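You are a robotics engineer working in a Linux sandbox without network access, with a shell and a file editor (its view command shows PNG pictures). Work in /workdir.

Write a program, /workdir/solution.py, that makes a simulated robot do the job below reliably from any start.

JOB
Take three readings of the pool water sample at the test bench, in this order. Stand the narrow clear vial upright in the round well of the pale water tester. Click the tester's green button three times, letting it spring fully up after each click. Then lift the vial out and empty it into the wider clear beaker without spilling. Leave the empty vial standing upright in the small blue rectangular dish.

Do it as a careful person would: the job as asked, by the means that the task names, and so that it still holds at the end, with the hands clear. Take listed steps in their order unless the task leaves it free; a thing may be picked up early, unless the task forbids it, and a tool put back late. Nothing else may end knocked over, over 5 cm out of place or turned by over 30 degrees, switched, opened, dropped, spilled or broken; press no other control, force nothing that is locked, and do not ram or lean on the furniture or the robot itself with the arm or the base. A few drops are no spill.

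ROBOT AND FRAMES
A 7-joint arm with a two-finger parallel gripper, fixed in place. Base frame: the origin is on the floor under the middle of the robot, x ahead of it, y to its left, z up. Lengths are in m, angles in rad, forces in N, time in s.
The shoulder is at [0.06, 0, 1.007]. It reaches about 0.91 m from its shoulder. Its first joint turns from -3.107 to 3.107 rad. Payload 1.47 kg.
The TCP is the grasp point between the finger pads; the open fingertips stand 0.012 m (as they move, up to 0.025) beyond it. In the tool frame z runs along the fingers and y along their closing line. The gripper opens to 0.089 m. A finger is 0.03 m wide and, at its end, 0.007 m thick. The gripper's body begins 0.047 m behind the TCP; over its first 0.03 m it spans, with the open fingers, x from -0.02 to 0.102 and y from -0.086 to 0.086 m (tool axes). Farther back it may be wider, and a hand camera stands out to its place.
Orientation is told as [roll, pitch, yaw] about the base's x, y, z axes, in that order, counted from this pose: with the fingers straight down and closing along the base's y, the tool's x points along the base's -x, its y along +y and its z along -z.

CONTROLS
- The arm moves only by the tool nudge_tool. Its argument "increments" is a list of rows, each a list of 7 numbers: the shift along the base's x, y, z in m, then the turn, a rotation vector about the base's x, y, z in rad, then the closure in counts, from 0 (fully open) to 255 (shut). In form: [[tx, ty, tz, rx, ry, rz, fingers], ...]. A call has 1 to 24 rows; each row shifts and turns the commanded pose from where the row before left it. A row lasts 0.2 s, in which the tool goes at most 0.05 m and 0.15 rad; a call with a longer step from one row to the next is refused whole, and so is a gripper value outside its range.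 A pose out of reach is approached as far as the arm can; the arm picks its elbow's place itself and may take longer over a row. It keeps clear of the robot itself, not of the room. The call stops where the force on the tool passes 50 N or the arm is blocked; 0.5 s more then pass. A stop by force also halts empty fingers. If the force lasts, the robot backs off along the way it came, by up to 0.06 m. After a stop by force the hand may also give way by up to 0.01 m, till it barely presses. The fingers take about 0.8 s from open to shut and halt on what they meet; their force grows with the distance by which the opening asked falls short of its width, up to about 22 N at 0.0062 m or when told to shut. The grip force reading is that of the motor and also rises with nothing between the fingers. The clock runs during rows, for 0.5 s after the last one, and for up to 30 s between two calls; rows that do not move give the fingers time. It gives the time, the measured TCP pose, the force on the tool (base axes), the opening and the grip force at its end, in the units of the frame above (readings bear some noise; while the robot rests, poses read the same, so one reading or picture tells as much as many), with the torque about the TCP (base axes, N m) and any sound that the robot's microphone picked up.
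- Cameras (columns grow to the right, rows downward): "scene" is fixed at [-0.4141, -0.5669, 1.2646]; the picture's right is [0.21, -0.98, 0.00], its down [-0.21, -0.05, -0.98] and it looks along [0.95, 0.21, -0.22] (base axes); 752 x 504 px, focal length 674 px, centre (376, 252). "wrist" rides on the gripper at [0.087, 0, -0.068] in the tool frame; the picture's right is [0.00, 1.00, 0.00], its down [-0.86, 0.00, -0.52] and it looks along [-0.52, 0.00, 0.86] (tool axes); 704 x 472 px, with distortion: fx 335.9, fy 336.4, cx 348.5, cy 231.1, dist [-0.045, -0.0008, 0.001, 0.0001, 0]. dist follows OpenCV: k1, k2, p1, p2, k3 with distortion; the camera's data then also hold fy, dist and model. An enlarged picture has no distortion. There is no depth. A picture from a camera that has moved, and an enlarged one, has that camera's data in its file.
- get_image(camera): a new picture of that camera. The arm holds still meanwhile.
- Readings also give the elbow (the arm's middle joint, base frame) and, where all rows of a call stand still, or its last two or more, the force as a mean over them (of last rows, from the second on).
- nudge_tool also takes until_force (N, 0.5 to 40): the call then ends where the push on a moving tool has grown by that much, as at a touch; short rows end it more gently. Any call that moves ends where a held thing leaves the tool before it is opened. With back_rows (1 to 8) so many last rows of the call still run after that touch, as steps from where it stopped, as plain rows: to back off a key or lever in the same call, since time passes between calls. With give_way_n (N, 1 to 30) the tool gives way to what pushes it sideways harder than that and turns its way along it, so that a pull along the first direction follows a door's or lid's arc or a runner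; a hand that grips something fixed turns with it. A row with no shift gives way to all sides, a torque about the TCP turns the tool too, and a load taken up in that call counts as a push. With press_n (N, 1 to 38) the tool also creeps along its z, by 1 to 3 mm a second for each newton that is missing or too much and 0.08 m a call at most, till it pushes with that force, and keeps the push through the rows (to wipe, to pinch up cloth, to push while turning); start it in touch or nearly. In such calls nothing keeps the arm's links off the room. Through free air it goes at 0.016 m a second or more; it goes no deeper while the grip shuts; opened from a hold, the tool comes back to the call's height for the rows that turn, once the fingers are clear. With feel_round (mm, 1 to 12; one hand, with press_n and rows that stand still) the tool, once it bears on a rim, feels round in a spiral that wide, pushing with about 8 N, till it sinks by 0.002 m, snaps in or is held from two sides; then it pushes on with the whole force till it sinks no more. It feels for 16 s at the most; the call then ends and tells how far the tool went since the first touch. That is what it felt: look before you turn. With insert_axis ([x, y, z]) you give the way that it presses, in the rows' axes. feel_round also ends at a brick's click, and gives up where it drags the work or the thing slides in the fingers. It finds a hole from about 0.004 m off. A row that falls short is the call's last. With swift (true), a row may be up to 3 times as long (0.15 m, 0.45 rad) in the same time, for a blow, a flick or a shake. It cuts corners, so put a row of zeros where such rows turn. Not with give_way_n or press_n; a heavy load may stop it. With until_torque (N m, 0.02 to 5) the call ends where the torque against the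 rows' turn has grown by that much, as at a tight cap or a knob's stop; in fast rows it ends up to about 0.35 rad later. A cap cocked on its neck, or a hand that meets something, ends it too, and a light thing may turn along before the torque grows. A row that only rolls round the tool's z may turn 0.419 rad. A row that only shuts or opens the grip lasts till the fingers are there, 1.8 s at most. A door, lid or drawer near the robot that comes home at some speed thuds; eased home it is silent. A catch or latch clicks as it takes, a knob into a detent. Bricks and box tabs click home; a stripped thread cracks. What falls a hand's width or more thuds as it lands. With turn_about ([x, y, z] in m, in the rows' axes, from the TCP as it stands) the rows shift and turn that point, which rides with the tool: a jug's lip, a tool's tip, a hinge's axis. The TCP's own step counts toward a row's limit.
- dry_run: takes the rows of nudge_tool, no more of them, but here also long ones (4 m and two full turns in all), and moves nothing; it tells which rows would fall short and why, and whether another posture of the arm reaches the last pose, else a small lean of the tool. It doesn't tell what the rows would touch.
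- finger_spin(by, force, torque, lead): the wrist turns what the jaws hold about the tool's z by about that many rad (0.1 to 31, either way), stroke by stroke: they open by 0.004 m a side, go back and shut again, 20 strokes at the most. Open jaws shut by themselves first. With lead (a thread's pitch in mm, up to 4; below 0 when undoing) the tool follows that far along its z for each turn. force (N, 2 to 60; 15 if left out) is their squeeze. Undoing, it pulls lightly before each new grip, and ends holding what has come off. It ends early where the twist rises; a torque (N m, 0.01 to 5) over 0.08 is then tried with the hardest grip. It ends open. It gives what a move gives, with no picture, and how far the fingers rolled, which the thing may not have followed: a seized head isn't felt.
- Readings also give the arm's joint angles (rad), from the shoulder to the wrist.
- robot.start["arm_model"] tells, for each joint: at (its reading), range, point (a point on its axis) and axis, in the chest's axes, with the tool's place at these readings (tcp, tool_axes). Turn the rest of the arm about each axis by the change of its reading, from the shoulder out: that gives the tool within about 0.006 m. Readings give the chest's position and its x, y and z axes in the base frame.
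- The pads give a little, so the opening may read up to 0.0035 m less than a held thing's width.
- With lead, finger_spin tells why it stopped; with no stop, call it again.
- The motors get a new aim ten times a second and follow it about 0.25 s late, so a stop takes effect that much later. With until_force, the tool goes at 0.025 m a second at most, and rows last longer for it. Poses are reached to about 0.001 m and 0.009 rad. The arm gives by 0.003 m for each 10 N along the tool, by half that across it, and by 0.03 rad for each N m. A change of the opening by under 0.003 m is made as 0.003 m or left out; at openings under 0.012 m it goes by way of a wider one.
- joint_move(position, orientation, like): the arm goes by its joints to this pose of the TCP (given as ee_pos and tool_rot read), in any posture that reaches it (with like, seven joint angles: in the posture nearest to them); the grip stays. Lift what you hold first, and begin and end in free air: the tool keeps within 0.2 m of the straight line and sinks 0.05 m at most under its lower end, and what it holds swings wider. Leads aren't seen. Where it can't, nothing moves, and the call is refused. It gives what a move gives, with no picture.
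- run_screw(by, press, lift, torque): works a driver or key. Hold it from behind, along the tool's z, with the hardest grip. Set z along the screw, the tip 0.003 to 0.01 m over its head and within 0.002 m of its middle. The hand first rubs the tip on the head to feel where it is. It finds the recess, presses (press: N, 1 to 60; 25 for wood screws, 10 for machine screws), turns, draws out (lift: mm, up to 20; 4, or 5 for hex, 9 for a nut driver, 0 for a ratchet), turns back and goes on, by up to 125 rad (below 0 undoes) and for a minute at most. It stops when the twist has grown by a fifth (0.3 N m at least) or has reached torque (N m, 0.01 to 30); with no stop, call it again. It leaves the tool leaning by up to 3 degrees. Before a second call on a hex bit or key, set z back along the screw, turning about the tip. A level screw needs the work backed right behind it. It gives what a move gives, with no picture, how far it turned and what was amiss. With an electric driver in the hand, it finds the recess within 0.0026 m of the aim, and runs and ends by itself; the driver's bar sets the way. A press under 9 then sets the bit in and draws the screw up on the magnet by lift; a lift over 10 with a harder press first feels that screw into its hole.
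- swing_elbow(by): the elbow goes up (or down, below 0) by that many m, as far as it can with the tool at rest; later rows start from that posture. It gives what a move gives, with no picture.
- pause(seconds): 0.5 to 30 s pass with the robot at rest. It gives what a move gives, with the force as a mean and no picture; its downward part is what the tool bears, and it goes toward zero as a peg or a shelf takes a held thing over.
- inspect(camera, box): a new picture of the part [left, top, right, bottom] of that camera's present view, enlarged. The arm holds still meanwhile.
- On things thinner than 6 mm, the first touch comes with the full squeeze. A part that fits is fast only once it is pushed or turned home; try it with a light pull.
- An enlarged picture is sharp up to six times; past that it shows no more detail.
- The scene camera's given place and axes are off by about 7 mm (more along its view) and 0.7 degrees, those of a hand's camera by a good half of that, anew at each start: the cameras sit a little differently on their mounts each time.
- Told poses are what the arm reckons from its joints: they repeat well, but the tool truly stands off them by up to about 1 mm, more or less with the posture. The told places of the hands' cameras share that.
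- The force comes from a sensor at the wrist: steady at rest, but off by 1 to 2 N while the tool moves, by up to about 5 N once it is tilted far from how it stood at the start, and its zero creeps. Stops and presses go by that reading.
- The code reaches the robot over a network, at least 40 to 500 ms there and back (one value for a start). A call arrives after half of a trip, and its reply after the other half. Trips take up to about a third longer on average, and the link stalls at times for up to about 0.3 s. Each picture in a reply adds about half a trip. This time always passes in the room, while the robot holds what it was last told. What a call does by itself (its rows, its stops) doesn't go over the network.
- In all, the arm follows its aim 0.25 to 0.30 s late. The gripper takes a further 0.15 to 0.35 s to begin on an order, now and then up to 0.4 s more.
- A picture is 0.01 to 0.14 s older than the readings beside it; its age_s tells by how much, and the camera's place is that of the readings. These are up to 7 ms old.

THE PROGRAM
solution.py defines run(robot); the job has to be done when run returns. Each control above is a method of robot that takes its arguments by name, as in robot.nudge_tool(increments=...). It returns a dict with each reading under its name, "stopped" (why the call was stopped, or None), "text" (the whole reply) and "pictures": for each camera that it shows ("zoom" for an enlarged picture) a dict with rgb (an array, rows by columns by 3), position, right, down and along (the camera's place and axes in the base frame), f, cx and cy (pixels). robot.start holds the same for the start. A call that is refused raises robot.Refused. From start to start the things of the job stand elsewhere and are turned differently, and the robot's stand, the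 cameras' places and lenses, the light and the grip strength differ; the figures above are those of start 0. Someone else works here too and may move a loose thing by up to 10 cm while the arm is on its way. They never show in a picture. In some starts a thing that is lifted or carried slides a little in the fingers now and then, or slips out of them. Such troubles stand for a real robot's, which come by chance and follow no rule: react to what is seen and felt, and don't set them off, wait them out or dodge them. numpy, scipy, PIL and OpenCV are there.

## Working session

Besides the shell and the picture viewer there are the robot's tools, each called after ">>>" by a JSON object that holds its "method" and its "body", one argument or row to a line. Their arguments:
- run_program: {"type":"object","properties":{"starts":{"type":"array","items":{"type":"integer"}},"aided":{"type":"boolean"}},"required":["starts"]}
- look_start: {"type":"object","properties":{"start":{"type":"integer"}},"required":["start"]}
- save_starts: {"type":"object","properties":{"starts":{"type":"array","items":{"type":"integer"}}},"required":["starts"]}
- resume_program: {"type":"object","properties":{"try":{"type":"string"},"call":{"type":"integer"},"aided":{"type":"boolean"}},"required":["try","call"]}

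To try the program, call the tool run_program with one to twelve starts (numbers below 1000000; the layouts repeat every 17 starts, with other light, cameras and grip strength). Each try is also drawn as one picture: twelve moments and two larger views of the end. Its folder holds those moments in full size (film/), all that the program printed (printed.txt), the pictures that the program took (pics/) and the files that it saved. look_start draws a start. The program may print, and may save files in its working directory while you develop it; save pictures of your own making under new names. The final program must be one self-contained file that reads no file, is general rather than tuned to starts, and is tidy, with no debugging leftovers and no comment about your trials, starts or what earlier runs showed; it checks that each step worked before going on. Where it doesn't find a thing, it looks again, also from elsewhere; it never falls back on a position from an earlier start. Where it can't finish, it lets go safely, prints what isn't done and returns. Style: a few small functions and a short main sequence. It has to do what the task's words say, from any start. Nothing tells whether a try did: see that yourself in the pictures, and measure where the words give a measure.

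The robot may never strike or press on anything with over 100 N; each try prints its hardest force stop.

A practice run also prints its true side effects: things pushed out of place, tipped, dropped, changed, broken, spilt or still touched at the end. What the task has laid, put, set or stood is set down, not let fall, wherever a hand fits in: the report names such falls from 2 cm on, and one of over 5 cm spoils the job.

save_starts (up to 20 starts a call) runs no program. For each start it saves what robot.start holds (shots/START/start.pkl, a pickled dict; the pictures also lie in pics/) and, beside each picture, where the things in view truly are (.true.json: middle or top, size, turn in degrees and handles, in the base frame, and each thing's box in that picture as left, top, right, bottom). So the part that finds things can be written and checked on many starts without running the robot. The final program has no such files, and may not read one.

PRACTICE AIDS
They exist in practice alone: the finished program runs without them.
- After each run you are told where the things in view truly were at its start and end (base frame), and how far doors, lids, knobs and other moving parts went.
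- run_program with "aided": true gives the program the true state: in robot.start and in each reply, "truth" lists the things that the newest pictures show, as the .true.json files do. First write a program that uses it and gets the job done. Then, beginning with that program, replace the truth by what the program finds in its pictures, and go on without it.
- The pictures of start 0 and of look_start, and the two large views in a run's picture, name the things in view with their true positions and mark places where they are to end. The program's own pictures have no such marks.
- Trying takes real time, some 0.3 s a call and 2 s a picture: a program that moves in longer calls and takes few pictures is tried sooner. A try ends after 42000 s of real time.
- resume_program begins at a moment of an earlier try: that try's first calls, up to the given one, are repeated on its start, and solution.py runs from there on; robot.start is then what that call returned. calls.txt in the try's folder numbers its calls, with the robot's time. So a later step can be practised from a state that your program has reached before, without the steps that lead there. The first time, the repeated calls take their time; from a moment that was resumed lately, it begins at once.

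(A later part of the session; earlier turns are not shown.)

```bash
cd /workdir && ls && cat build.sh && wc -l src/*.py && cat src/a_head.py src/b_plan.py
```

```text
__pycache__
build.sh
calls.py
data.py
dump.py
ed.py
geo.py
holds.py
ik.py
lay.py
mkresume.py
mont.py
pics
runs
shots
show.py
sim.py
solution.py
src
start0
t1.py
t10.py
t11.py
t12.py
t13.py
t14.py
t15.py
t16.py
t17.py
t18.py
t19.py
t2.py
t20.py
t21.py
t22.py
t3.py
t4.py
t5.py
t6.py
t7.py
t8.py
t9.py
u.py
v
cd /workdir; cat src/a_head.py src/b_plan.py src/c_arm.py src/d_see.py src/e_bench.py src/f_job.py > solution.py
[ "$1" = final ] || cat src/z_rec.py >> solution.py
python -m py_compile solution.py; wc -l solution.py
   64 src/a_head.py
  202 src/b_plan.py
  126 src/c_arm.py
  211 src/d_see.py
  114 src/e_bench.py
  258 src/f_job.py
   77 src/x_aided.py
   30 src/y_stress.py
   25 src/z_rec.py
 1107 total
"""Test a pool water sample: vial into the tester, three clicks, pour it back, vial into the dish."""
from collections import namedtuple
from contextlib import suppress
from copy import copy
from itertools import product

import cv2
import numpy as np
from scipy.spatial.transform import Rotation

UP = np.array([0.0, 0.0, 1.0])
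SHOULDER = np.array([0.06, 0.0, 1.007])
TOOL_DOWN = np.diag([-1.0, 1.0, -1.0])

# Heights and sizes of the things (m).
BENCH_Z = 0.88
WELL_FLOOR_Z, WELL_RIM_Z = 0.896, 0.928
BUTTON_Z, BUTTON_R, BUTTON_TRAVEL, BUTTON_TO_WELL = 0.929, 0.011, 0.004, 0.11
VIAL_H, VIAL_R, BORE_R = 0.085, 0.02, 0.0186
BEAKER_RIM_Z = 0.97
DISH_FLOOR_Z, DISH_RIM_Z = 0.884, 0.89
BATTERY_TOP_Z = 0.955

# Places and directions in the tool frame.
ACROSS = np.array([0.0, 1.0, 0.0])
GRIP_POINT = np.array([0.0, 0.0, 0.01])
PRESSING_EDGE = np.array([-0.013, 0.0, 0.025])
CAMERA, SIGHT = np.array([0.087, 0.0, -0.068]), np.array([-0.33, 0.0, 0.944])

GRIP_DEPTH = 0.027                       # of the grip point under the vial's rim
HOVER = 0.06                             # height of the straight approach from above
OPEN, AJAR, TIGHT = 0.089, 0.068, 0.031  # gripper openings

# The open fingertips: their distance, and the point between them in the hand camera's axes.
FINGERTIP_SPAN, FINGERTIP_MIDDLE = 0.097, np.array([0.0006, 0.0239, 0.1032])

# The room's fittings and the bolted tester, as boxes (low corner, high corner) in the bench
# frame: origin under the well, x toward the wall, y to the left along the bench.
FITTINGS = [
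    ((-0.35, -0.86, 0.0), (0.29, 0.80, BENCH_Z)),        # bench
    ((0.29, -1.0, 0.0), (0.5, 1.0, 2.5)),                # wall
    ((0.10, 0.07, 1.21), (0.3, 0.73, 1.8)),              # drawer cabinet
    ((0.07, -0.86, 1.315), (0.3, -0.01, 1.6)),           # shelf
    ((0.20, -0.125, 1.19), (0.3, -0.105, 1.32)),         # shelf bracket
    ((-0.16, 0.46, BENCH_Z), (0.06, 0.62, 0.905)),       # can press: base
    ((-0.03, 0.475, BENCH_Z), (0.05, 0.61, 1.045)),      # can press: plate
    ((-0.03, 0.52, BENCH_Z), (0.04, 0.56, 1.27)),        # can press: lever
    ((0.11, 0.49, BENCH_Z), (0.26, 0.79, 0.96)),         # tray of cans
    ((-0.05, -0.80, BENCH_Z), (0.10, -0.51, 0.95)),      # charger
]
TESTER = [
    ((-0.132, -0.067, BENCH_Z), (-0.036, 0.067, 0.92)),      # body
    ((-0.036, -0.067, BENCH_Z), (0.033, 0.067, 0.894)),      # foot of the well
    ((-0.121, -0.011, BENCH_Z), (-0.099, 0.011, BUTTON_Z)),  # button
]

# The other things as upright solids round their rims: half sides, radius, height over the rim.
BODIES = {
    "well": [((0, 0), 0.027, 0)],
    "vial": [((0, 0), VIAL_R, 0)],
    "beaker": [((0, 0), 0.042, 0)],
    "battery": [((0.075, 0.055), 0, 0.002), ((0.055, 0.01), 0, 0.055)],
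}
MOUTH_Z = {"well": WELL_FLOOR_Z + VIAL_H, "dish": DISH_FLOOR_Z + VIAL_H}


# ---------------------------------------------------------------- poses and clearance
# A pose is (x, y, z, swing, tilt, roll): the TCP, then in degrees the fingers' heading off the
# line from the shoulder, their tilt from straight down (camera on top) and their roll.

def unit(v):
    return v / np.linalg.norm(v, axis=-1, keepdims=True)


def at_height(points, z):
    return points * np.array([1, 1, 0]) + z * UP


def polar(point):
    d = np.asarray(point)[..., :2] - SHOULDER[:2]
    return np.arctan2(d[..., 1], d[..., 0]), np.linalg.norm(d, axis=-1)


def from_polar(azimuth, radius):
    return SHOULDER[:2] + np.stack([radius * np.cos(azimuth), radius * np.sin(azimuth)], -1)


def axes_of(poses):
    poses = np.asarray(poses)
    swing, tilt, roll = np.radians(poses[..., 3:]).T
    angles = np.stack([polar(poses)[0] + swing + np.pi, tilt + np.pi, roll], -1)
    return Rotation.from_euler("ZYZ", angles).as_matrix()


def pose_for(point, offset, swing, tilt, roll=0.0):
    """The pose that brings the tool-frame offset to the point."""
    pose = np.array([*point, swing, tilt, roll], float)
    pose[:3] -= axes_of(pose) @ offset
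    pose[3] += np.degrees(polar(point)[0] - polar(pose)[0])
    return pose


def raised(pose, by):
    return pose + np.array([0, 0, by, 0, 0, 0])


def between(start, end, shares):
    """Poses on the way from start to end, swinging round the shoulder."""
    a, b = (np.array([*polar(p), *p[2:]]) for p in (start, end))
    way = a + np.outer(shares, b - a)
    return np.column_stack([from_polar(way[:, 0], way[:, 1]), way[:, 2:]])


def through(*poses, steps=12):
    shares = np.linspace(0, 1, steps)
    return np.vstack([between(a, b, shares) for a, b in zip(poses, poses[1:])])


def hand_spheres(opening):
    """Rows of (x, y, z, radius) in the tool frame that cover the gripper and its camera."""
    half, tip = opening / 2, 0.025 - 0.013 * (opening / OPEN) ** 2.7
    side = [(x, half + 0.005, tip - z, 0.008) for x in (-0.008, 0.008) for z in (0.007, 0.02, 0.035)]
    side += [(0, half + 0.009, tip - 0.046, 0.015), (0, half + 0.028, tip - 0.062, 0.012),
             (0, 0.047 + half * 0.65, tip - 0.078, 0.012), (0, 0.026, -0.068, 0.03),
             (0, 0.018, -0.1, 0.036), (0, 0.01, -0.135, 0.04)]
    middle = [(0, 0, -0.068, 0.03), (-0.04, 0, -0.1, 0.029), (0.094, 0, -0.084, 0.022),
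              (0.06, 0, -0.11, 0.015), (0, 0, -0.17, 0.05), (0, 0, -0.21, 0.045), (0, 0, -0.255, 0.048)]
    return np.array(side + [(x, -y, z, r) for x, y, z, r in side] + middle)


# How the vial sits in the fingers: the middle of its mouth and its axis, in the tool frame.
Hold = namedtuple("Hold", "mouth axis")


def planned_hold(tilt):
    axis = np.array([np.sin(np.radians(tilt)), 0, -np.cos(np.radians(tilt))])
    return Hold(GRIP_POINT + GRIP_DEPTH * axis, axis)


def upright_tilt(hold):
    return np.degrees(np.arctan2(hold.axis[0], -hold.axis[2]))


def loaded_spheres(hold):
    vial = [(*(hold.mouth - hold.axis * depth), VIAL_R + 0.002) for depth in (0.012, 0.04, 0.07)]
    return np.vstack([hand_spheres(2 * VIAL_R), vial])


def arm_spheres(poses, axes):
    """Points along the forearm, and a margin that shrinks as the elbow or the wrist gets straight."""
    along = axes[:, :, 2]
    hub = poses[:, :3] - 0.247 * along
    inward = SHOULDER - hub
    wrist = hub + 0.076 * unit(inward - along * np.sum(inward * along, 1, keepdims=True))
    span = np.linalg.norm(wrist - SHOULDER, axis=1, keepdims=True)
    out = (wrist - SHOULDER) / span
    run = (0.298 ** 2 - 0.351 ** 2 + span ** 2) / (2 * span)
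    rise = np.sqrt(np.maximum(0.298 ** 2 - run ** 2, 0))
    elbow = SHOULDER + run * out + rise * unit(UP - out * out[:, 2:])
    forearm = np.stack([wrist + (elbow - wrist) * s for s in (0, 0.2, 0.45, 0.7, 1)], 1)
    bend = np.sum(unit(wrist - elbow) * unit(hub - wrist), 1, keepdims=True)
    return forearm, np.hstack([0.648 - span, span - 0.22, 0.007 + 0.1 * np.maximum(bend, 0) ** 2]).min(1)


def solid(centre, half, z_low, z_high, radius=0.0, yaw=0.0):
    """An upright box with half sides `half`, grown sideways by the radius."""
    return (*centre[:2], (z_low + z_high) / 2, *half[:2], (z_high - z_low) / 2, radius, yaw)


def gaps(points, solids):
    """The distance from each point to each solid."""
    solids = np.array(solids)
    x, y, z = np.moveaxis(points[..., None, :] - solids[:, :3], -1, 0)
    cos, sin = np.cos(solids[:, 7]), np.sin(solids[:, 7])
    side = np.hypot(np.maximum(abs(x * cos + y * sin) - solids[:, 3], 0),
                    np.maximum(abs(y * cos - x * sin) - solids[:, 4], 0)) - solids[:, 6]
    return np.hypot(np.maximum(side, 0), np.maximum(abs(z) - solids[:, 5], 0))


def margins(poses, spheres, solids):
    """For each pose, the least of the room left to any solid and the arm's own margin."""
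    axes = axes_of(poses)
    forearm, own = arm_spheres(poses, axes)
    points = np.concatenate([poses[:, None, :3] + spheres[:, :3] @ axes.transpose(0, 2, 1), forearm], 1)
    radii = np.concatenate([spheres[:, 3], np.full(forearm.shape[1], 0.055)])
    return np.minimum((gaps(points, solids) - radii[:, None]).min((1, 2)), own)


# ---------------------------------------------------------------- planning
# A plan is a row of poses; planners give the workable ones as (merit, plan), best first.

SWINGS = (0, 12, -12, 24, -24, 36, -36, 48, -48, 60, -60, 75, -75)


def best_first(rated):
    return sorted(rated, key=lambda item: -item[0])


def ranked(plans, drawbacks, spheres, solids):
    room = [margins(plan, spheres, solids).min() for plan in plans]
    return best_first((min(margin, 0.025) - drawback, plan)
                      for margin, drawback, plan in zip(room, drawbacks, plans) if margin > 0.002)


def plan_visits(point, offset, tilts, spheres, solids):
    """Ways to bring a tool point straight down on a point, from the hover on; the first tilt is preferred."""
    choices = list(product(tilts, SWINGS))
    poses = [pose_for(point, offset, swing, tilt) for tilt, swing in choices]
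    drawbacks = [1e-4 * abs(swing) + 2e-4 * abs(tilt - tilts[0]) for tilt, swing in choices]
    return ranked([through(raised(pose, HOVER), pose, steps=4) for pose in poses], drawbacks, spheres, solids)


def plan_views(point, distance, tilts, spheres, solids):
    """Poses from which the hand camera sees the point past the fingers; the first tilt is preferred."""
    choices = list(product(tilts, SWINGS[:1] + SWINGS[3::4] + SWINGS[4::4], (1, 0.85, 1.15)))
    plans = [pose_for(point, CAMERA + SIGHT * distance * scale, swing, tilt)[None] for tilt, swing, scale in choices]
    drawbacks = [2e-4 * (abs(swing) + abs(tilt - tilts[0])) + 0.02 * abs(scale - 1) for tilt, swing, scale in choices]
    return ranked(plans, drawbacks, spheres + (0, 0, 0, 0.02), solids)


def pour_poses(beaker, hold, swing, way):
    """From upright just above the beaker's side, roll the vial mouth down with its lowest lip over the beaker."""
    mouth, axis = hold
    azimuth, radius = polar(beaker)
    spot = from_polar(azimuth, np.clip(0.86, radius - 0.01, radius))
    tilt = upright_tilt(hold)
    last_tilt = max(114 - tilt, tilt)
    poses = []
    for roll in np.arange(0, 166, 5.0):
        lean = np.interp(roll, (0, 60, 165), (tilt, tilt if radius < 0.82 else last_tilt, last_tilt))
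        axes = axes_of([*spot, 0, swing, lean, way * max(roll, 45)])
        lip = mouth - VIAL_R * unit(axes[2] - axis * (axes[2] @ axis))
        tipped = np.degrees(np.arccos(axes[2] @ axis)) * min(roll / 45, 1)
        short = np.interp(tipped, (0, 35, 55, 90), (0.05, 0.027, 0.011, 0.005))
        above = np.interp(tipped, (0, 35, 55, 90), (0.093, 0.08, 0.042, 0.028))
        point = (*(spot - short * unit((axes @ axis)[:2])), BEAKER_RIM_Z + above)
        poses.append(pose_for(point, lip, swing + np.degrees(azimuth - polar(point)[0]), lean, way * roll))
    return np.array(poses)


def plan_pours(beaker, hold, solids):
    """Ways to pour; a hand turned well off the arm's line keeps the wrist away from its straight pose."""
    choices = list(product(sorted(set(np.abs(SWINGS))), (1, -1)))
    plans = [pour_poses(beaker, hold, way * swing, way) for swing, way in choices]
    return ranked(plans, [1e-4 * abs(swing - 48) for swing, _ in choices], loaded_spheres(hold), solids)


def plan_routes(start, goal, spheres, solids):
    """Lists of waypoints from start to goal that keep clear of the solids, best first."""
    middle = between(start, goal, [0.5])[0]
    routes = [[start, goal]]
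    for z in (1.04, 1.07, 1.11):
        leave, arrive = (raised(pose, max(z - pose[2], 0)) for pose in (start, goal))
        routes += [[start, leave, arrive, goal], [start, leave, goal], [start, arrive, goal]]
        for like, radius in product((start, middle, goal), (0.48, 0.58, 0.68)):
            via = np.array([*from_polar(polar(like)[0], radius), max(z + 0.02, like[2]), *middle[3:]])
            routes += [[start, via, goal], [start, leave, via, arrive, goal]]
    rated = []
    for route in routes:
        poses = through(*route)
        room = margins(poses, spheres, solids)
        steps = np.linalg.norm(np.diff(poses[:, :3], axis=0), axis=1)
        cramped = (np.maximum(0.04 - room[1:], 0) / 0.012) ** 2 + 15 * np.maximum(1.07 - poses[1:, 2], 0)
        if room.min() > min(0.006, room[0] - 0.001, room[-1] - 0.001):
            rated.append((-steps @ (1 + cramped), route))
    return [route for _, route in best_first(rated)]
```

```bash
cd /workdir && cat src/c_arm.py src/d_see.py
```

```text
# ---------------------------------------------------------------- driving the arm

class Trouble(Exception):
    """A step did not work."""


class NoWay(Trouble):
    """The arm can't get there from its present posture."""


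class Slid(Trouble):
    """The vial has slid too far in the fingers to be carried on."""


class Arm:
    """Moves the robot through poses and keeps its latest readings."""

    def __init__(self, robot):
        self.robot, self.reading, self.closure = robot, robot.start, 0
        self.hold = None

    @property
    def tcp(self):
        return np.array(self.reading["ee_pos"])

    @property
    def axes(self):
        return Rotation.from_euler("xyz", self.reading["tool_rot"]).as_matrix() @ TOOL_DOWN

    @property
    def pose(self):
        x, y, z = Rotation.from_euler("z", -polar(self.tcp)[0]).apply(self.axes[:, 2])
        angles = np.arctan2([y, np.hypot(x, y), -self.axes[2, 1]], [x, -z, self.axes[2, 0]])
        return np.concatenate([self.tcp, np.degrees(angles)])

    @property
    def wound_up(self):
        return np.abs(self.reading["joint angles"])[2::2].max() > 2.3

    @property
    def spheres(self):
        return loaded_spheres(self.hold) if self.hold else hand_spheres(max(self.reading["opening"], 0))

    @property
    def gripping(self):
        return abs(self.reading["opening"] - 2 * VIAL_R) < 0.005

    def nudge(self, rows, **options):
        self.reading = self.robot.nudge_tool(increments=np.asarray(rows, float).tolist(), **options)
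        return self.reading["stopped"]

    def settle(self):
        """Wait until the hand has come to rest."""
        for _ in range(6):
            before = self.tcp
            self.reading = self.robot.pause(seconds=0.5)
            if np.linalg.norm(self.tcp - before) < 0.001:
                return

    def rows_to(self, poses):
        points = np.vstack([self.tcp, poses[:, :3]])
        turns = Rotation.from_matrix(np.concatenate([[self.axes], axes_of(poses)]))
        return np.column_stack([np.diff(points, axis=0), (turns[1:] * turns[:-1].inv()).as_rotvec(),
                                np.full(len(poses), self.closure)])

    def can_follow(self, route):
        rows = self.rows_to(paced(route, count=24))
        return "would fall short" not in self.robot.dry_run(increments=rows.tolist())["text"]

    def follow(self, *route, pace=1.0, **options):
        """Go along the waypoints; returns why the arm stopped early, if it did."""
        poses = paced([self.pose, *route], pace)
        for part in np.array_split(poses, np.ceil(len(poses) / 24)):
            stopped = self.nudge(self.rows_to(part), **options)
            left = self.rows_to(part[-1:])[0]
            if stopped or np.linalg.norm(left[:3]) + 0.14 * np.linalg.norm(left[3:6]) > 0.012:
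                return stopped or "the pose was not reached"
        return None

    def move(self, *route, pace=1.0):
        stopped = self.follow(*route, pace=pace)
        if stopped:
            raise Trouble(f"the arm stopped: {stopped}")
        if np.linalg.norm(self.tcp - route[-1][:3]) > 0.002:
            self.settle()

    def start_plan(self, options, solids):
        """Travel to the first pose of the best plan that the arm can go through; returns that plan."""
        for _, plan in options[:10]:
            for route in plan_routes(self.pose, plan[0], self.spheres, solids)[:12:3]:
                if self.can_follow([*route, *plan[1:]]):
                    self.move(*route[1:])
                    return plan
        raise NoWay("there is no clear way for the arm")

    def unwind(self, azimuth):
        """Go by the joints to a high pose that faces this way, with the elbow up and the wrist unwound."""
        for radius, z, tilt in ((0.36, 1.22, 25), (0.42, 1.22, 50), (0.36, 1.28, 10), (0.42, 1.16, 25)):
            pose = np.array([*from_polar(azimuth, radius), z, 0, tilt, 0])
            turn = Rotation.from_matrix(axes_of(pose) @ TOOL_DOWN).as_euler("xyz")
            with suppress(self.robot.Refused):
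                self.reading = self.robot.joint_move(position=pose[:3].tolist(), orientation=turn.tolist(),
                                                     like=[float(azimuth), 0, 0, 1.8, 0, 0.8, 0])
                if np.linalg.norm(self.tcp - pose[:3]) < 0.02:
                    return
        raise Trouble("the arm can't take its working posture")

    def grip(self, opening):
        closure = round(255 * (1 - opening / OPEN))
        if closure != self.closure:
            self.closure = closure
            self.nudge([[0, 0, 0, 0, 0, 0, closure]] * 4)


def paced(route, pace=1.0, count=None):
    """One pose per row along the waypoints, easing in and out."""
    poses = through(*route)
    steps = np.diff(poses, axis=0)
    turned = abs(steps[:, 3] + np.degrees(np.diff(polar(poses)[0]))) + np.hypot(steps[:, 4], steps[:, 5])
    cost = np.maximum(np.linalg.norm(steps[:, :3], axis=1) / 0.028, turned / 5)
    done = np.concatenate([[0], np.cumsum(cost + 1e-9)])
    share = np.linspace(0, 1, 1 + (count or int(done[-1] / pace) + 3))[1:]
    aims = done[-1] * share ** 2 * (3 - 2 * share)
    return np.column_stack([np.interp(aims, done, column) for column in poses.T])


# ---------------------------------------------------------------- seeing

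class View:
    """A picture with its camera."""

    def __init__(self, picture):
        self.rgb = np.asarray(picture["rgb"], np.float32)
        self.axes = np.array([picture["right"], picture["down"], picture["along"]])
        self.eye = np.array(picture["position"])
        self.focal = np.array([picture["f"], picture.get("fy", picture["f"])])
        self.middle = np.array([picture["cx"], picture["cy"]]) - 0.5
        self.bend = picture.get("dist", (0, 0))[:2]
        self.clear = np.ones(self.rgb.shape[:2], np.float32)

    def correct(self, shift, gains):
        """Move the camera along its own axes and take out its colour cast."""
        self.eye += shift @ self.axes
        self.rgb *= gains

    def pixels(self, points):
        """Where the points show in the picture; far outside it where they do not."""
        local = (points - self.eye) @ self.axes.T
        flat = local[..., :2] / np.maximum(local[..., 2:], 1e-3)
        r2 = np.minimum(np.sum(flat ** 2, -1, keepdims=True), 4)
        return flat * (1 + self.bend[0] * r2 + self.bend[1] * r2 ** 2) * self.focal + self.middle

    def hide(self, points, radii):
        """Leave out what these spheres cover."""
        depths = (points - self.eye) @ self.axes[2]
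        for pixel, radius, depth in zip(self.pixels(points), radii, depths):
            if depth > 0.065:
                cv2.circle(self.clear, (int(pixel[0]), int(pixel[1])), int(self.focal[0] * radius / depth), 0, -1)

    def plan(self, centre, half, step):
        """The picture laid out on the level plane round the centre, and where that is in sight."""
        ticks = np.arange(-round(half / step), round(half / step) + 1) * step
        grid = np.stack([*np.meshgrid(ticks, ticks), np.zeros((len(ticks),) * 2)], -1) + centre
        at = self.pixels(grid).astype(np.float32)
        rgb = cv2.remap(self.rgb, at, None, cv2.INTER_LINEAR, borderMode=cv2.BORDER_REPLICATE)
        return grid, rgb, cv2.erode(cv2.remap(self.clear, at, None, cv2.INTER_NEAREST), None)


def edge_field(rgb):
    """The direction of the edges as a doubled angle, of length 1 where they stand out of the grain."""
    smooth = cv2.GaussianBlur(rgb, (0, 0), 0.8)
    gx, gy = cv2.Scharr(smooth, -1, 1, 0), cv2.Scharr(smooth, -1, 0, 1)
    xx, yy, xy = (cv2.GaussianBlur(part.sum(2), (0, 0), 0.6) for part in (gx * gx, gy * gy, gx * gy))
    strength = xx + yy + 4 * np.percentile(xx + yy, 40) + 1500
    return (xx - yy) / strength, 2 * xy / strength


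def is_green(rgb):
    return rgb[..., 1] > 1.2 * np.maximum(rgb[..., 0], rgb[..., 2]) + 5


def is_blue(rgb):
    return rgb[..., 2] > 1.22 * rgb[..., 0] + 2


def is_bluish(rgb):
    return (rgb[..., 2] > 1.1 * rgb[..., 0]) & (rgb[..., 2] < 1.55 * rgb[..., 0])


def is_lit(rgb):
    return rgb[..., 0] > 36


def is_dark(rgb):
    return rgb[..., 0] < 100


# A level rim at height z: a circle, or a box of half sides `half` grown by the radius, round a tint.
Outline = namedtuple("Outline", "z radius wall half tint", defaults=(0.0, (0, 0), None))
Match = namedtuple("Match", "score point yaw")
OUTLINES = {
    "button": Outline(BUTTON_Z, BUTTON_R, tint=is_green),
    "well": Outline(WELL_RIM_Z, 0.0252, 0.002),
    "battery": Outline(BATTERY_TOP_Z, 0.004, 0.0, (0.07, 0.05), is_dark),
    "beaker": Outline(BEAKER_RIM_Z, 0.0387, 0.001, tint=is_bluish),
    "dish": Outline(DISH_RIM_Z, 0.0095, 0.001, (0.03, 0.02), is_blue),
    "vial": Outline(BENCH_Z + VIAL_H, 0.0194, 0.0012, tint=is_lit),
}
LEAST_SCORE = {"battery": 0.42, "beaker": 0.55, "dish": 0.5, "vial": 0.63}


def outline_kernel(outline, yaw, step):
    """Weights along the outline, and the doubled angle of its normal there."""
    size = int((np.hypot(*outline.half) + outline.radius + outline.wall) / step) + 4
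    x, y = np.meshgrid(*[np.arange(-size, size + 1) * step] * 2)
    sides = abs(np.stack([x * np.cos(yaw) + y * np.sin(yaw), y * np.cos(yaw) - x * np.sin(yaw)], -1))
    gap = np.linalg.norm(np.maximum(sides - outline.half, 0), axis=2) - outline.radius
    weight = np.exp(-((abs(gap) - outline.wall / 2) / max(0.0006, step)) ** 2)
    return weight / weight.sum(), 2 * np.arctan2(*np.gradient(gap))


def find_outline(view, name, centre, reach, allowed=None):
    """The best match within reach of the centre, at its height; near the centre it may be half hidden."""
    outline = OUTLINES[name]
    step = np.clip(np.linalg.norm(view.eye - centre) / view.focal[0], 0.0003, 0.001)
    step = max(step, reach / (130 if any(outline.half) else 280))
    grid, rgb, seen = view.plan(centre, reach + outline.radius + np.hypot(*outline.half) + 0.005, step)
    cos, sin = edge_field(rgb) * seen
    yaws = np.radians(np.arange(0, 180, 5)) if any(outline.half) else [0]
    off = np.linalg.norm(grid - centre, axis=2)
    fits = []
    for yaw in yaws:
        weight, angle = outline_kernel(outline, yaw, step)
        fit = cv2.filter2D(cos, -1, weight * np.cos(angle)) + cv2.filter2D(sin, -1, weight * np.sin(angle))
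        fits.append(fit / np.maximum(cv2.filter2D(seen, -1, weight), np.where(off < 0.01, 0.5, 0.8)))
    score = np.max(fits, 0) * (off <= reach)
    if outline.tint:
        size = int(1.3 * (outline.radius + outline.half[1]) / step) | 1
        score *= cv2.blur(outline.tint(rgb) * seen, (size, size)) > 0.3
    if allowed:
        likely = score > 0.3
        score[likely] *= allowed(grid[likely])
    row, column = np.unravel_index(np.argmax(score), score.shape)
    near = np.linalg.norm(grid - grid[row, column], axis=2) < 0.003
    point = np.average(grid[near], 0, np.maximum(score[near] - 0.85 * score[row, column], 1e-9))
    return Match(score[row, column], point, yaws[np.argmax([fit[row, column] for fit in fits])])


def best_match(matches):
    return max(matches, key=lambda match: match.score)


def green_spots(view):
    """Rough places of the green spots that could be the button, those on the palest ground first."""
    green = is_green(cv2.GaussianBlur(view.rgb, (0, 0), 1)).astype(np.uint8)
    _, labels, stats, middles = cv2.connectedComponentsWithStats(green)
    spots = []
    for label in 1 + np.flatnonzero(stats[1:, cv2.CC_STAT_AREA] > 15):
        ray = np.append((middles[label] - view.middle) / view.focal, 1) @ view.axes
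        depth = (BUTTON_Z - view.eye[2]) / min(ray[2], -1e-3)
        point = view.eye + depth * ray
        width = stats[label, 2:4].max() * depth / view.focal[0]
        if 0.3 < polar(point)[1] < 0.95 and 1.3 < width / BUTTON_R < 3.5:
            spot = (labels == label).astype(np.uint8)
            around = cv2.dilate(spot, None, iterations=5) > cv2.dilate(spot, None, iterations=2)
            spots.append((np.percentile(view.rgb[around].min(1), 30), point))
    return [point for _, point in best_first(spots)]


def find_tester(view):
    """The matches of the button and the well by name; none unless both show."""
    for spot in green_spots(view):
        button = find_outline(view, "button", spot, 0.02)
        well = find_outline(view, "well", at_height(button.point, WELL_RIM_Z), BUTTON_TO_WELL + 0.008,
                            lambda points: np.linalg.norm(points - button.point, axis=1) > BUTTON_TO_WELL - 0.008)
        if min(button.score, well.score) > 0.55:
            return {"button": button, "well": well}
    return {}


def slope_field(rgb):
    """The way in which the picture gets brighter, of length 1 where that stands out of the grain."""
    slope = np.dstack(np.gradient(cv2.GaussianBlur(rgb.mean(2), (0, 0), 0.9))[::-1])
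    strength = np.sum(slope ** 2, 2, keepdims=True)
    return slope / np.sqrt(strength + 4 * np.percentile(strength, 40) + 0.5)


def ring_slopes(view, slopes, centres, axis):
    """The slopes round circles as wide as the vial's bore, as complex numbers with the real part inward."""
    turn = np.linspace(0, 2 * np.pi, 48, endpoint=False)[:, None]
    ring = BORE_R * (np.cos(turn) * ACROSS + np.sin(turn) * np.cross(ACROSS, axis))
    at = view.pixels(centres[:, None] + ring).astype(np.float32)
    inward = unit(at.mean(1, keepdims=True) - at)
    return (cv2.remap(slopes, at, None, cv2.INTER_LINEAR) @ (1, 1j)) / (inward @ (1, 1j))


def find_hold(view, tcp, axes, hold):
    """How the vial sits in the fingers, judged from its dark rim and its bore, and whether water shows in it."""
    view, slopes = copy(view), slope_field(view.rgb).astype(np.float32)
    view.eye, view.axes = (view.eye - tcp) @ axes, view.axes @ axes
    sight = unit(hold.mouth - CAMERA)
    shifts = np.mgrid[-0.018:0.045:0.0015, -0.02:0.025:0.0005].reshape(2, -1).T
    mouths = hold.mouth + shifts @ [sight, np.cross(ACROSS, sight)]
    inside = np.mgrid[0.046:VIAL_H + 0.001:0.003, -0.001:0.0015:0.001].reshape(2, -1).T
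    fits = []
    for turn in np.arange(-27, 19, 1.5):
        axis = planned_hold(upright_tilt(hold) + turn).axis
        rims = np.mean(ring_slopes(view, slopes, mouths, axis).real ** 3, 1)
        mouth = np.average(mouths, 0, np.maximum(rims - 0.9 * rims.max(), 1e-12))
        bores = np.mean(ring_slopes(view, slopes, mouth + inside @ [-axis, ACROSS], axis) ** 2, 1).real
        water = bores.max() > 0.7 and inside[np.argmax(bores), 0] < VIAL_H - 0.014
        fits.append((rims.max() + bores.max() - 0.008 * abs(turn), Hold(mouth, axis), water, rims.max(), bores.max(), inside[np.argmax(bores), 0]))
    return best_first(fits)


def fingertips(views):
    """Where the tips of the two open fingers show, from views with changing backgrounds."""
    grey = np.percentile([view.rgb.mean(2) for view in views], 70, axis=0)
    tips = []
    for left in (120, 410):
        part = grey[250:390, left:left + 170]
        dark = part < (np.percentile(part, 10) + np.median(part[:25])) / 2
        _, labels, stats, _ = cv2.connectedComponentsWithStats(dark.astype(np.uint8))
        rows, columns = np.nonzero(labels == 1 + np.argmax(stats[1:, cv2.CC_STAT_AREA]))
        tips.append((columns[:600].mean() + left, rows[:600].mean() + 250))
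    return np.array(tips)


def camera_shift(views):
    """How far the hand camera sits off its told place, judged by where the open fingers show."""
    view = views[0]
    rays = (fingertips(views) - view.middle) / view.focal
    rays /= 1 + view.bend[0] * np.sum(rays ** 2, 1, keepdims=True)
    depth = FINGERTIP_SPAN / np.linalg.norm(rays[1] - rays[0])
    return FINGERTIP_MIDDLE - depth * np.append(rays.mean(0), 1)
```

```bash
cd /workdir && cat src/e_bench.py src/f_job.py
```

```text
# ---------------------------------------------------------------- knowing the bench

class Bench:
    """Where the things were last seen; one that has gone missing from there has a score of 0."""

    def __init__(self, arm):
        self.arm, self.found = arm, {}
        self.shift, self.gains = np.zeros(3), np.ones(3)

    @property
    def yaw(self):
        x, y, _ = self.found["well"].point - self.found["button"].point
        return np.arctan2(y, x)

    def at(self, x, y):
        """The point of the bench top with these bench coordinates."""
        return at_height(self.found["well"].point, BENCH_Z) + Rotation.from_euler("z", self.yaw).apply((x, y, 0))

    def solids(self, *without):
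        """What the arm has to keep clear of, the bench first."""
        boxes = np.array(FITTINGS if "tester" in without else FITTINGS + TESTER)
        solids = [solid(self.at(*(low + high)[:2] / 2), (high - low) / 2, low[2], high[2], yaw=self.yaw)
                  for low, high in boxes]
        for name in self.found.keys() - without:
            _, point, yaw = self.found[name]
            solids += [solid(point, half, BENCH_Z, point[2] + rise, radius, yaw)
                       for half, radius, rise in BODIES.get(name, [])]
        return solids

    def room(self, points, *without):
        """How far the bench under each point is from anything that stands on it; 0 off the bench."""
        gap = gaps(at_height(points, BENCH_Z), self.solids(*without))
        return gap[:, 1:].min(1) * (gap[:, 0] < 0.001)

    def look(self):
        self.arm.settle()
        view = View(self.arm.robot.get_image(camera="wrist")["pictures"]["wrist"])
        view.correct(self.shift, self.gains)
        spheres = self.arm.spheres
        view.hide(self.arm.tcp + spheres[:, :3] @ self.arm.axes.T, spheres[:, 3])
        return view

    def look_at(self, point, distance):
        arm = self.arm
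        tilts = [upright_tilt(arm.hold)] if arm.hold else [25, 35, 45, 55, 65]
        arm.start_plan(plan_views(point, distance, tilts, arm.spheres, self.solids()), self.solids())
        return self.look()

    def match(self, view, name, centre, reach):
        """The best match of a loose thing at a place where it can stand."""
        needed = OUTLINES[name].radius + OUTLINES[name].half[1] - 0.006
        matches = [find_outline(view, name, centre, reach, lambda points: self.room(points, name, "vial") > needed)]
        if name == "vial":
            matches.append(find_outline(view, name, at_height(self.found["well"].point, MOUTH_Z["well"]), 0.008))
        return best_match(matches)

    def knows(self, name):
        return name in self.found and self.found[name].score > 0

    def search(self, views, aims):
        """Look in the views for the loose things whose places are not known."""
        for name, least in LEAST_SCORE.items():
            if not self.knows(name) and not (name == "vial" and self.arm.hold):
                match = best_match(self.match(view, name, at_height(aim, OUTLINES[name].z), 0.3)
                                   for view, aim in zip(views, aims))
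                if match.score > least:
                    self.found[name] = match

    def place(self, name):
        """Where the thing's rim is; one that is missing is looked for from place after place."""
        aims = [self.at(x, y) for x, y in product((-0.22, -0.04, 0.14), (-0.33, -0.11, 0.11, 0.33))]
        if not self.knows(name):
            self.search([self.look()], [self.arm.tcp])
        while not self.knows(name):
            if not aims:
                raise Trouble(f"the {name} is nowhere to be seen")
            aim = aims.pop(np.argmin(np.linalg.norm(aims - self.arm.tcp, axis=1)))
            self.search([self.look_at(aim, 0.33)], [aim])
        return self.found[name].point

    def mouth_at(self, name):
        """Where the vial's mouth is when it stands at the named place."""
        place = self.place(name)
        return at_height(place, MOUTH_Z.get(name, place[2]))

    def has_vial(self, name):
        return not self.arm.hold and np.linalg.norm((self.place("vial") - self.place(name))[:2]) < 0.009

    def stands(self):
        """The mouth's places if the vial stands where it last stood, in the well or on clear bench, nearest first."""
        grid = product(np.arange(-0.24, 0.13, 0.04), np.arange(-0.4, 0.41, 0.04))
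        spots = np.array([self.at(x, y) + VIAL_H * UP for x, y in grid])
        clear = (self.room(spots) > 0.07) & (abs(polar(spots)[1] - 0.63) < 0.18)
        if "dish" in self.found:
            clear &= np.linalg.norm(spots - self.mouth_at("dish"), axis=1) > 0.09
        return sorted([self.mouth_at("stand"), self.mouth_at("well"), *spots[clear]],
                      key=lambda spot: np.linalg.norm((spot - self.arm.tcp)[:2]))

    def recheck(self, name, view):
        """See that the thing is still in its place and nothing has been moved; returns how far it is off."""
        before = dict(self.found)
        self.found[name] = before[name]._replace(score=0)
        for other in sorted(before.keys() & {"beaker", "dish", "vial"}):
            match = self.match(view, other, before[other].point, 0.11)
            if match.score > (LEAST_SCORE[name] if other == name else 0.8):
                self.found[other] = match
        if not self.knows(name):
            raise Trouble(f"the {name} is not where it should be")
        for other, match in before.items():
            if np.linalg.norm(self.found[other].point - match.point) > (0.012 if other == name else 0.02):
                raise Trouble(f"the {other} has been moved")
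        return self.found[name].point - before[name].point


# ---------------------------------------------------------------- handling the vial

def plans_for(bench, name, hold):
    """Ways to take the vial, to pour it into the beaker, or to stand it at the named place."""
    if name == "beaker":
        return plan_pours(bench.place(name), hold, bench.solids("vial", "beaker"))
    mouth = bench.mouth_at(name)
    solids = bench.solids("vial", "well") if np.isclose(mouth[2], MOUTH_Z["well"]) else bench.solids("vial")
    return plan_visits(mouth, hold.mouth, [upright_tilt(hold)], hand_spheres(AJAR), solids)


def choose_hold(bench, tilts, stations):
    """The hold that leaves the most room at all stations; the first tilt is preferred."""
    def merit(tilt):
        options = [plans_for(bench, name, planned_hold(tilt)) for name in stations]
        return sum(plans[0][0] if plans else -1 for plans in options) - 2e-4 * abs(tilt - tilts[0])
    return planned_hold(max(tilts, key=merit))


def pick_up(arm, bench, tilts, onward):
    """Unless it is held, take the vial under its rim and lift it, in a hold that suits the onward stations."""
    if arm.hold:
        return
    hold = choose_hold(bench, tilts, [*onward, "vial"])
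    arm.grip(AJAR)
    plan = arm.start_plan(plans_for(bench, "vial", hold), bench.solids())
    plan[:, :3] += bench.recheck("vial", bench.look())
    arm.move(*plan, pace=0.4)
    plan[:, :3] += bench.recheck("vial", bench.look())
    arm.move(plan[-1])
    arm.grip(2 * VIAL_R + 0.008)
    arm.grip(TIGHT)
    if not arm.gripping:
        raise Trouble("the fingers did not close on the vial")
    arm.hold, bench.found["stand"] = hold, bench.found.pop("vial")
    for pose in plan[-2::-1]:
        arm.move(pose, pace=0.4)
        measure_hold(arm, bench.look())
        require_firm_hold(arm)


def measure_hold(arm, view):
    """See how the vial sits in the fingers now; returns whether water shows in it."""
    if not arm.gripping:
        raise Trouble("the vial has left the fingers")
    arm.hold, water = find_hold(view, arm.tcp, arm.axes, arm.hold)
    return water


def require_firm_hold(arm):
    if np.linalg.norm(arm.hold.mouth - GRIP_DEPTH * arm.hold.axis - GRIP_POINT) > 0.009:
        raise Slid("the vial has slid in the fingers")


def carry_to(arm, bench, name):
    """Bring the vial upright over the named place; returns the view from there."""
    arm.start_plan(plans_for(bench, name, arm.hold), bench.solids())
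    view = bench.look()
    measure_hold(arm, view)
    return view


def lower(arm, pose):
    """Go down to the pose until a touch is felt, and return whether one was; on a rim, try beside it."""
    for shift in 0.003 * np.array([(0, 0), (1, 0), (0, 1), (-1, 0), (0, -1)]):
        aim = pose + np.pad(shift, (0, 4))
        arm.move(raised(aim, np.clip(arm.tcp[2] - aim[2] + 0.005, 0.005, 0.045)), pace=0.4)
        touched = arm.follow(raised(aim, -0.008), pace=0.15, until_force=4)
        if arm.tcp[2] < aim[2] + 0.02:
            return bool(touched)
    return False


def set_down(arm, bench, name):
    """Lower the vial on the place under it until it is felt to stand, let go, and see it stand there."""
    mouth = bench.mouth_at(name)
    pose = pose_for(mouth, arm.hold.mouth, arm.pose[3], upright_tilt(arm.hold))
    touched = lower(arm, pose)
    measure_hold(arm, bench.look())
    height, upright = arm.tcp[2] + arm.axes[2] @ arm.hold.mouth, arm.axes[2] @ arm.hold.axis > 0.99
    if not touched or not upright or height > mouth[2] + 0.005:
        raise Trouble("the vial did not come down on its foot")
    arm.grip(AJAR)
    arm.hold, bench.found["vial"] = None, Match(1, mouth, 0)
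    arm.move(raised(pose, HOVER), pace=0.4)
    bench.recheck("vial", bench.look())


def let_go(arm, bench):
    """Stand a held vial at the nearest safe place that has room for the hand."""
    if not arm.hold:
        return
    for spot in bench.stands():
        bench.found["stand"] = Match(1, spot, 0)
        if plans_for(bench, "stand", arm.hold):
            break
    if np.linalg.norm((bench.place("stand") - arm.tcp)[:2]) > 0.02:
        carry_to(arm, bench, "stand")
    set_down(arm, bench, "stand")


# ---------------------------------------------------------------- the steps

def locate_tester(arm, bench):
    """Turn to where the scene camera shows a green spot, else round the room, until the tester is seen."""
    spots = green_spots(View(arm.robot.get_image(camera="scene")["pictures"]["scene"]))
    for azimuth in [polar(spot)[0] for spot in spots[:2]] + [-1.4, -0.7, 0, 0.7, 1.4]:
        arm.unwind(azimuth)
        arm.move(np.array([*from_polar(azimuth, 0.42), 1.22, 0, 50, 0]))
        bench.found = find_tester(bench.look())
        if bench.found:
            return
    raise Trouble("the tester is nowhere to be seen")


def survey(arm, bench):
    """Look at the tester and round it, calibrate the camera on these views, and find the things in them."""
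    aims = [bench.at(x, y) for x, y in ((-0.03, 0), (-0.13, -0.22), (0.14, -0.22), (0.14, 0.22), (-0.13, 0.22))]
    views = [bench.look_at(aim, distance) for aim, distance in zip(aims, (0.3, 0.42, 0.42, 0.42, 0.42))]
    shift, colour = camera_shift(views), np.median(views[0].rgb, (0, 1))
    gains = colour.mean() / colour
    for view in views:
        view.correct(shift, gains)
    tester = find_tester(views[0])
    if not tester:
        raise Trouble("the tester does not show from close by")
    bench.found, bench.shift, bench.gains = tester, shift, gains
    bench.search(views, aims)


def measure_well(arm, bench):
    """Refine the tester's place from close by, since the vial has little play in the well."""
    well = bench.place("well")
    match = find_outline(bench.look_at(well, 0.18), "well", well, 0.008)
    if match.score < 0.55:
        raise Trouble("the well does not show")
    for name in ("well", "button"):
        bench.found[name] = match._replace(point=bench.place(name) + match.point - well)


def load_tester(arm, bench):
    bench.place("beaker")
    if not bench.has_vial("well"):
        pick_up(arm, bench, (40, 45, 50, 55, 60), ["well"])
        carry_to(arm, bench, "well")
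        set_down(arm, bench, "well")


def click(arm, bench):
    """Press the button with the shut fingertips until it is heard or felt to go home, and lift off."""
    arm.grip(0)
    options = plan_visits(bench.place("button"), PRESSING_EDGE, (15, 25, 35), arm.spheres, bench.solids("tester"))
    plan = arm.start_plan(options, bench.solids())
    arm.move(raised(plan[-1], 0.006), pace=0.6)
    at_rest = arm.reading["force"][2]
    for extra in (0.006, 0.009, 0.012):
        arm.follow(raised(plan[-1], -BUTTON_TRAVEL - extra), pace=0.15)
        push, sunk = arm.reading["force"][2] - at_rest, plan[-1, 2] - arm.tcp[2]
        clicked = "click" in str(arm.reading.get("heard")) or (push > 5 and sunk > BUTTON_TRAVEL)
        if clicked or push > 25:
            break
    arm.follow(plan[0], pace=0.6)
    if not clicked:
        raise Trouble("the button did not click")


def empty_vial(arm, bench):
    """Tip the vial a little to see the beaker, then on past level, let it drain and bring it upright."""
    pick_up(arm, bench, (50, 45, 55, 60), ["dish", "beaker"])
    plan = arm.start_plan(plans_for(bench, "beaker", arm.hold), bench.solids())
    planned, roll = arm.hold, abs(plan[:, 5])
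    try:
        arm.move(*plan[roll <= 45], pace=0.5)
        view = bench.look()
        measure_hold(arm, view)
        require_firm_hold(arm)
        plan[:, :3] += bench.recheck("beaker", view)
        if np.linalg.norm(arm.hold.mouth - planned.mouth) > 0.005 or arm.hold.axis @ planned.axis < 0.99:
            raise Trouble("the vial has shifted in the fingers")
        arm.move(*plan[roll > 45], pace=0.5)
        arm.robot.pause(seconds=2)
    finally:
        arm.move(*plan[roll <= abs(arm.pose[5])][::-1], pace=0.8)
    if measure_hold(arm, bench.look()):
        raise Trouble("there is still water in the vial")


def park_vial(arm, bench):
    if bench.has_vial("dish"):
        return
    pick_up(arm, bench, (50, 45, 55, 60), ["dish"])
    require_firm_hold(arm)
    view = bench.look_at(bench.place("dish"), 0.27)
    measure_hold(arm, view)
    bench.recheck("dish", view)
    view = carry_to(arm, bench, "dish")
    if is_blue(view.plan(bench.place("dish"), 0.012, 0.001)[1]).mean() < 0.7:
        raise Trouble("the dish does not show under the vial")
    set_down(arm, bench, "dish")
    bench.recheck("dish", bench.look())
    if not bench.has_vial("dish"):
        raise Trouble("the vial stands off the middle of the dish")


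def withdraw(arm, bench):
    """Draw the hand back and up, clear of the bench."""
    azimuth = polar(arm.pose)[0]
    poses = [np.array([*from_polar(azimuth, radius), z, share * arm.pose[3], arm.pose[4], 0])
             for share, (radius, z) in product((0, 1), ((0.45, 1.2), (0.52, 1.15), (0.38, 1.15)))]
    arm.start_plan([(0, pose[None]) for pose in poses], bench.solids())


# ---------------------------------------------------------------- troubles

def recover(arm, bench, trouble):
    """Get the hand free and upright above the things, ready for a new try."""
    if not arm.gripping:
        arm.hold = None
        if arm.closure:
            arm.grip(AJAR)
    if isinstance(trouble, Slid):
        let_go(arm, bench)
    if bench.found:
        clear = raised(arm.pose, max(1.03 - arm.pose[2], 0))
        arm.follow(clear, clear * (1, 1, 1, 1, 1, 0), pace=0.5)
        if isinstance(trouble, NoWay) or arm.wound_up:
            let_go(arm, bench)
            withdraw(arm, bench)
            arm.unwind(polar(bench.place("well"))[0])


def attempt(step, arm, bench):
    """Try the step a few times; returns whether it worked."""
    trouble = None
    for _ in range(8):
        try:
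            if trouble:
                recover(arm, bench, trouble)
            step(arm, bench)
            return True
        except (Trouble, arm.robot.Refused) as error:
            trouble = error
            print(f"{step.__name__}: {error}")
    return False


def run(robot):
    arm = Arm(robot)
    bench = Bench(arm)
    steps = [locate_tester, survey, measure_well, load_tester, click, click, click, empty_vial, park_vial]
    while steps and attempt(steps[0], arm, bench):
        steps.pop(0)
    if bench.found:
        attempt(let_go, arm, bench)
        attempt(withdraw, arm, bench)
    print("Not done: " + ", ".join(step.__name__ for step in steps) if steps else "Done.")
```

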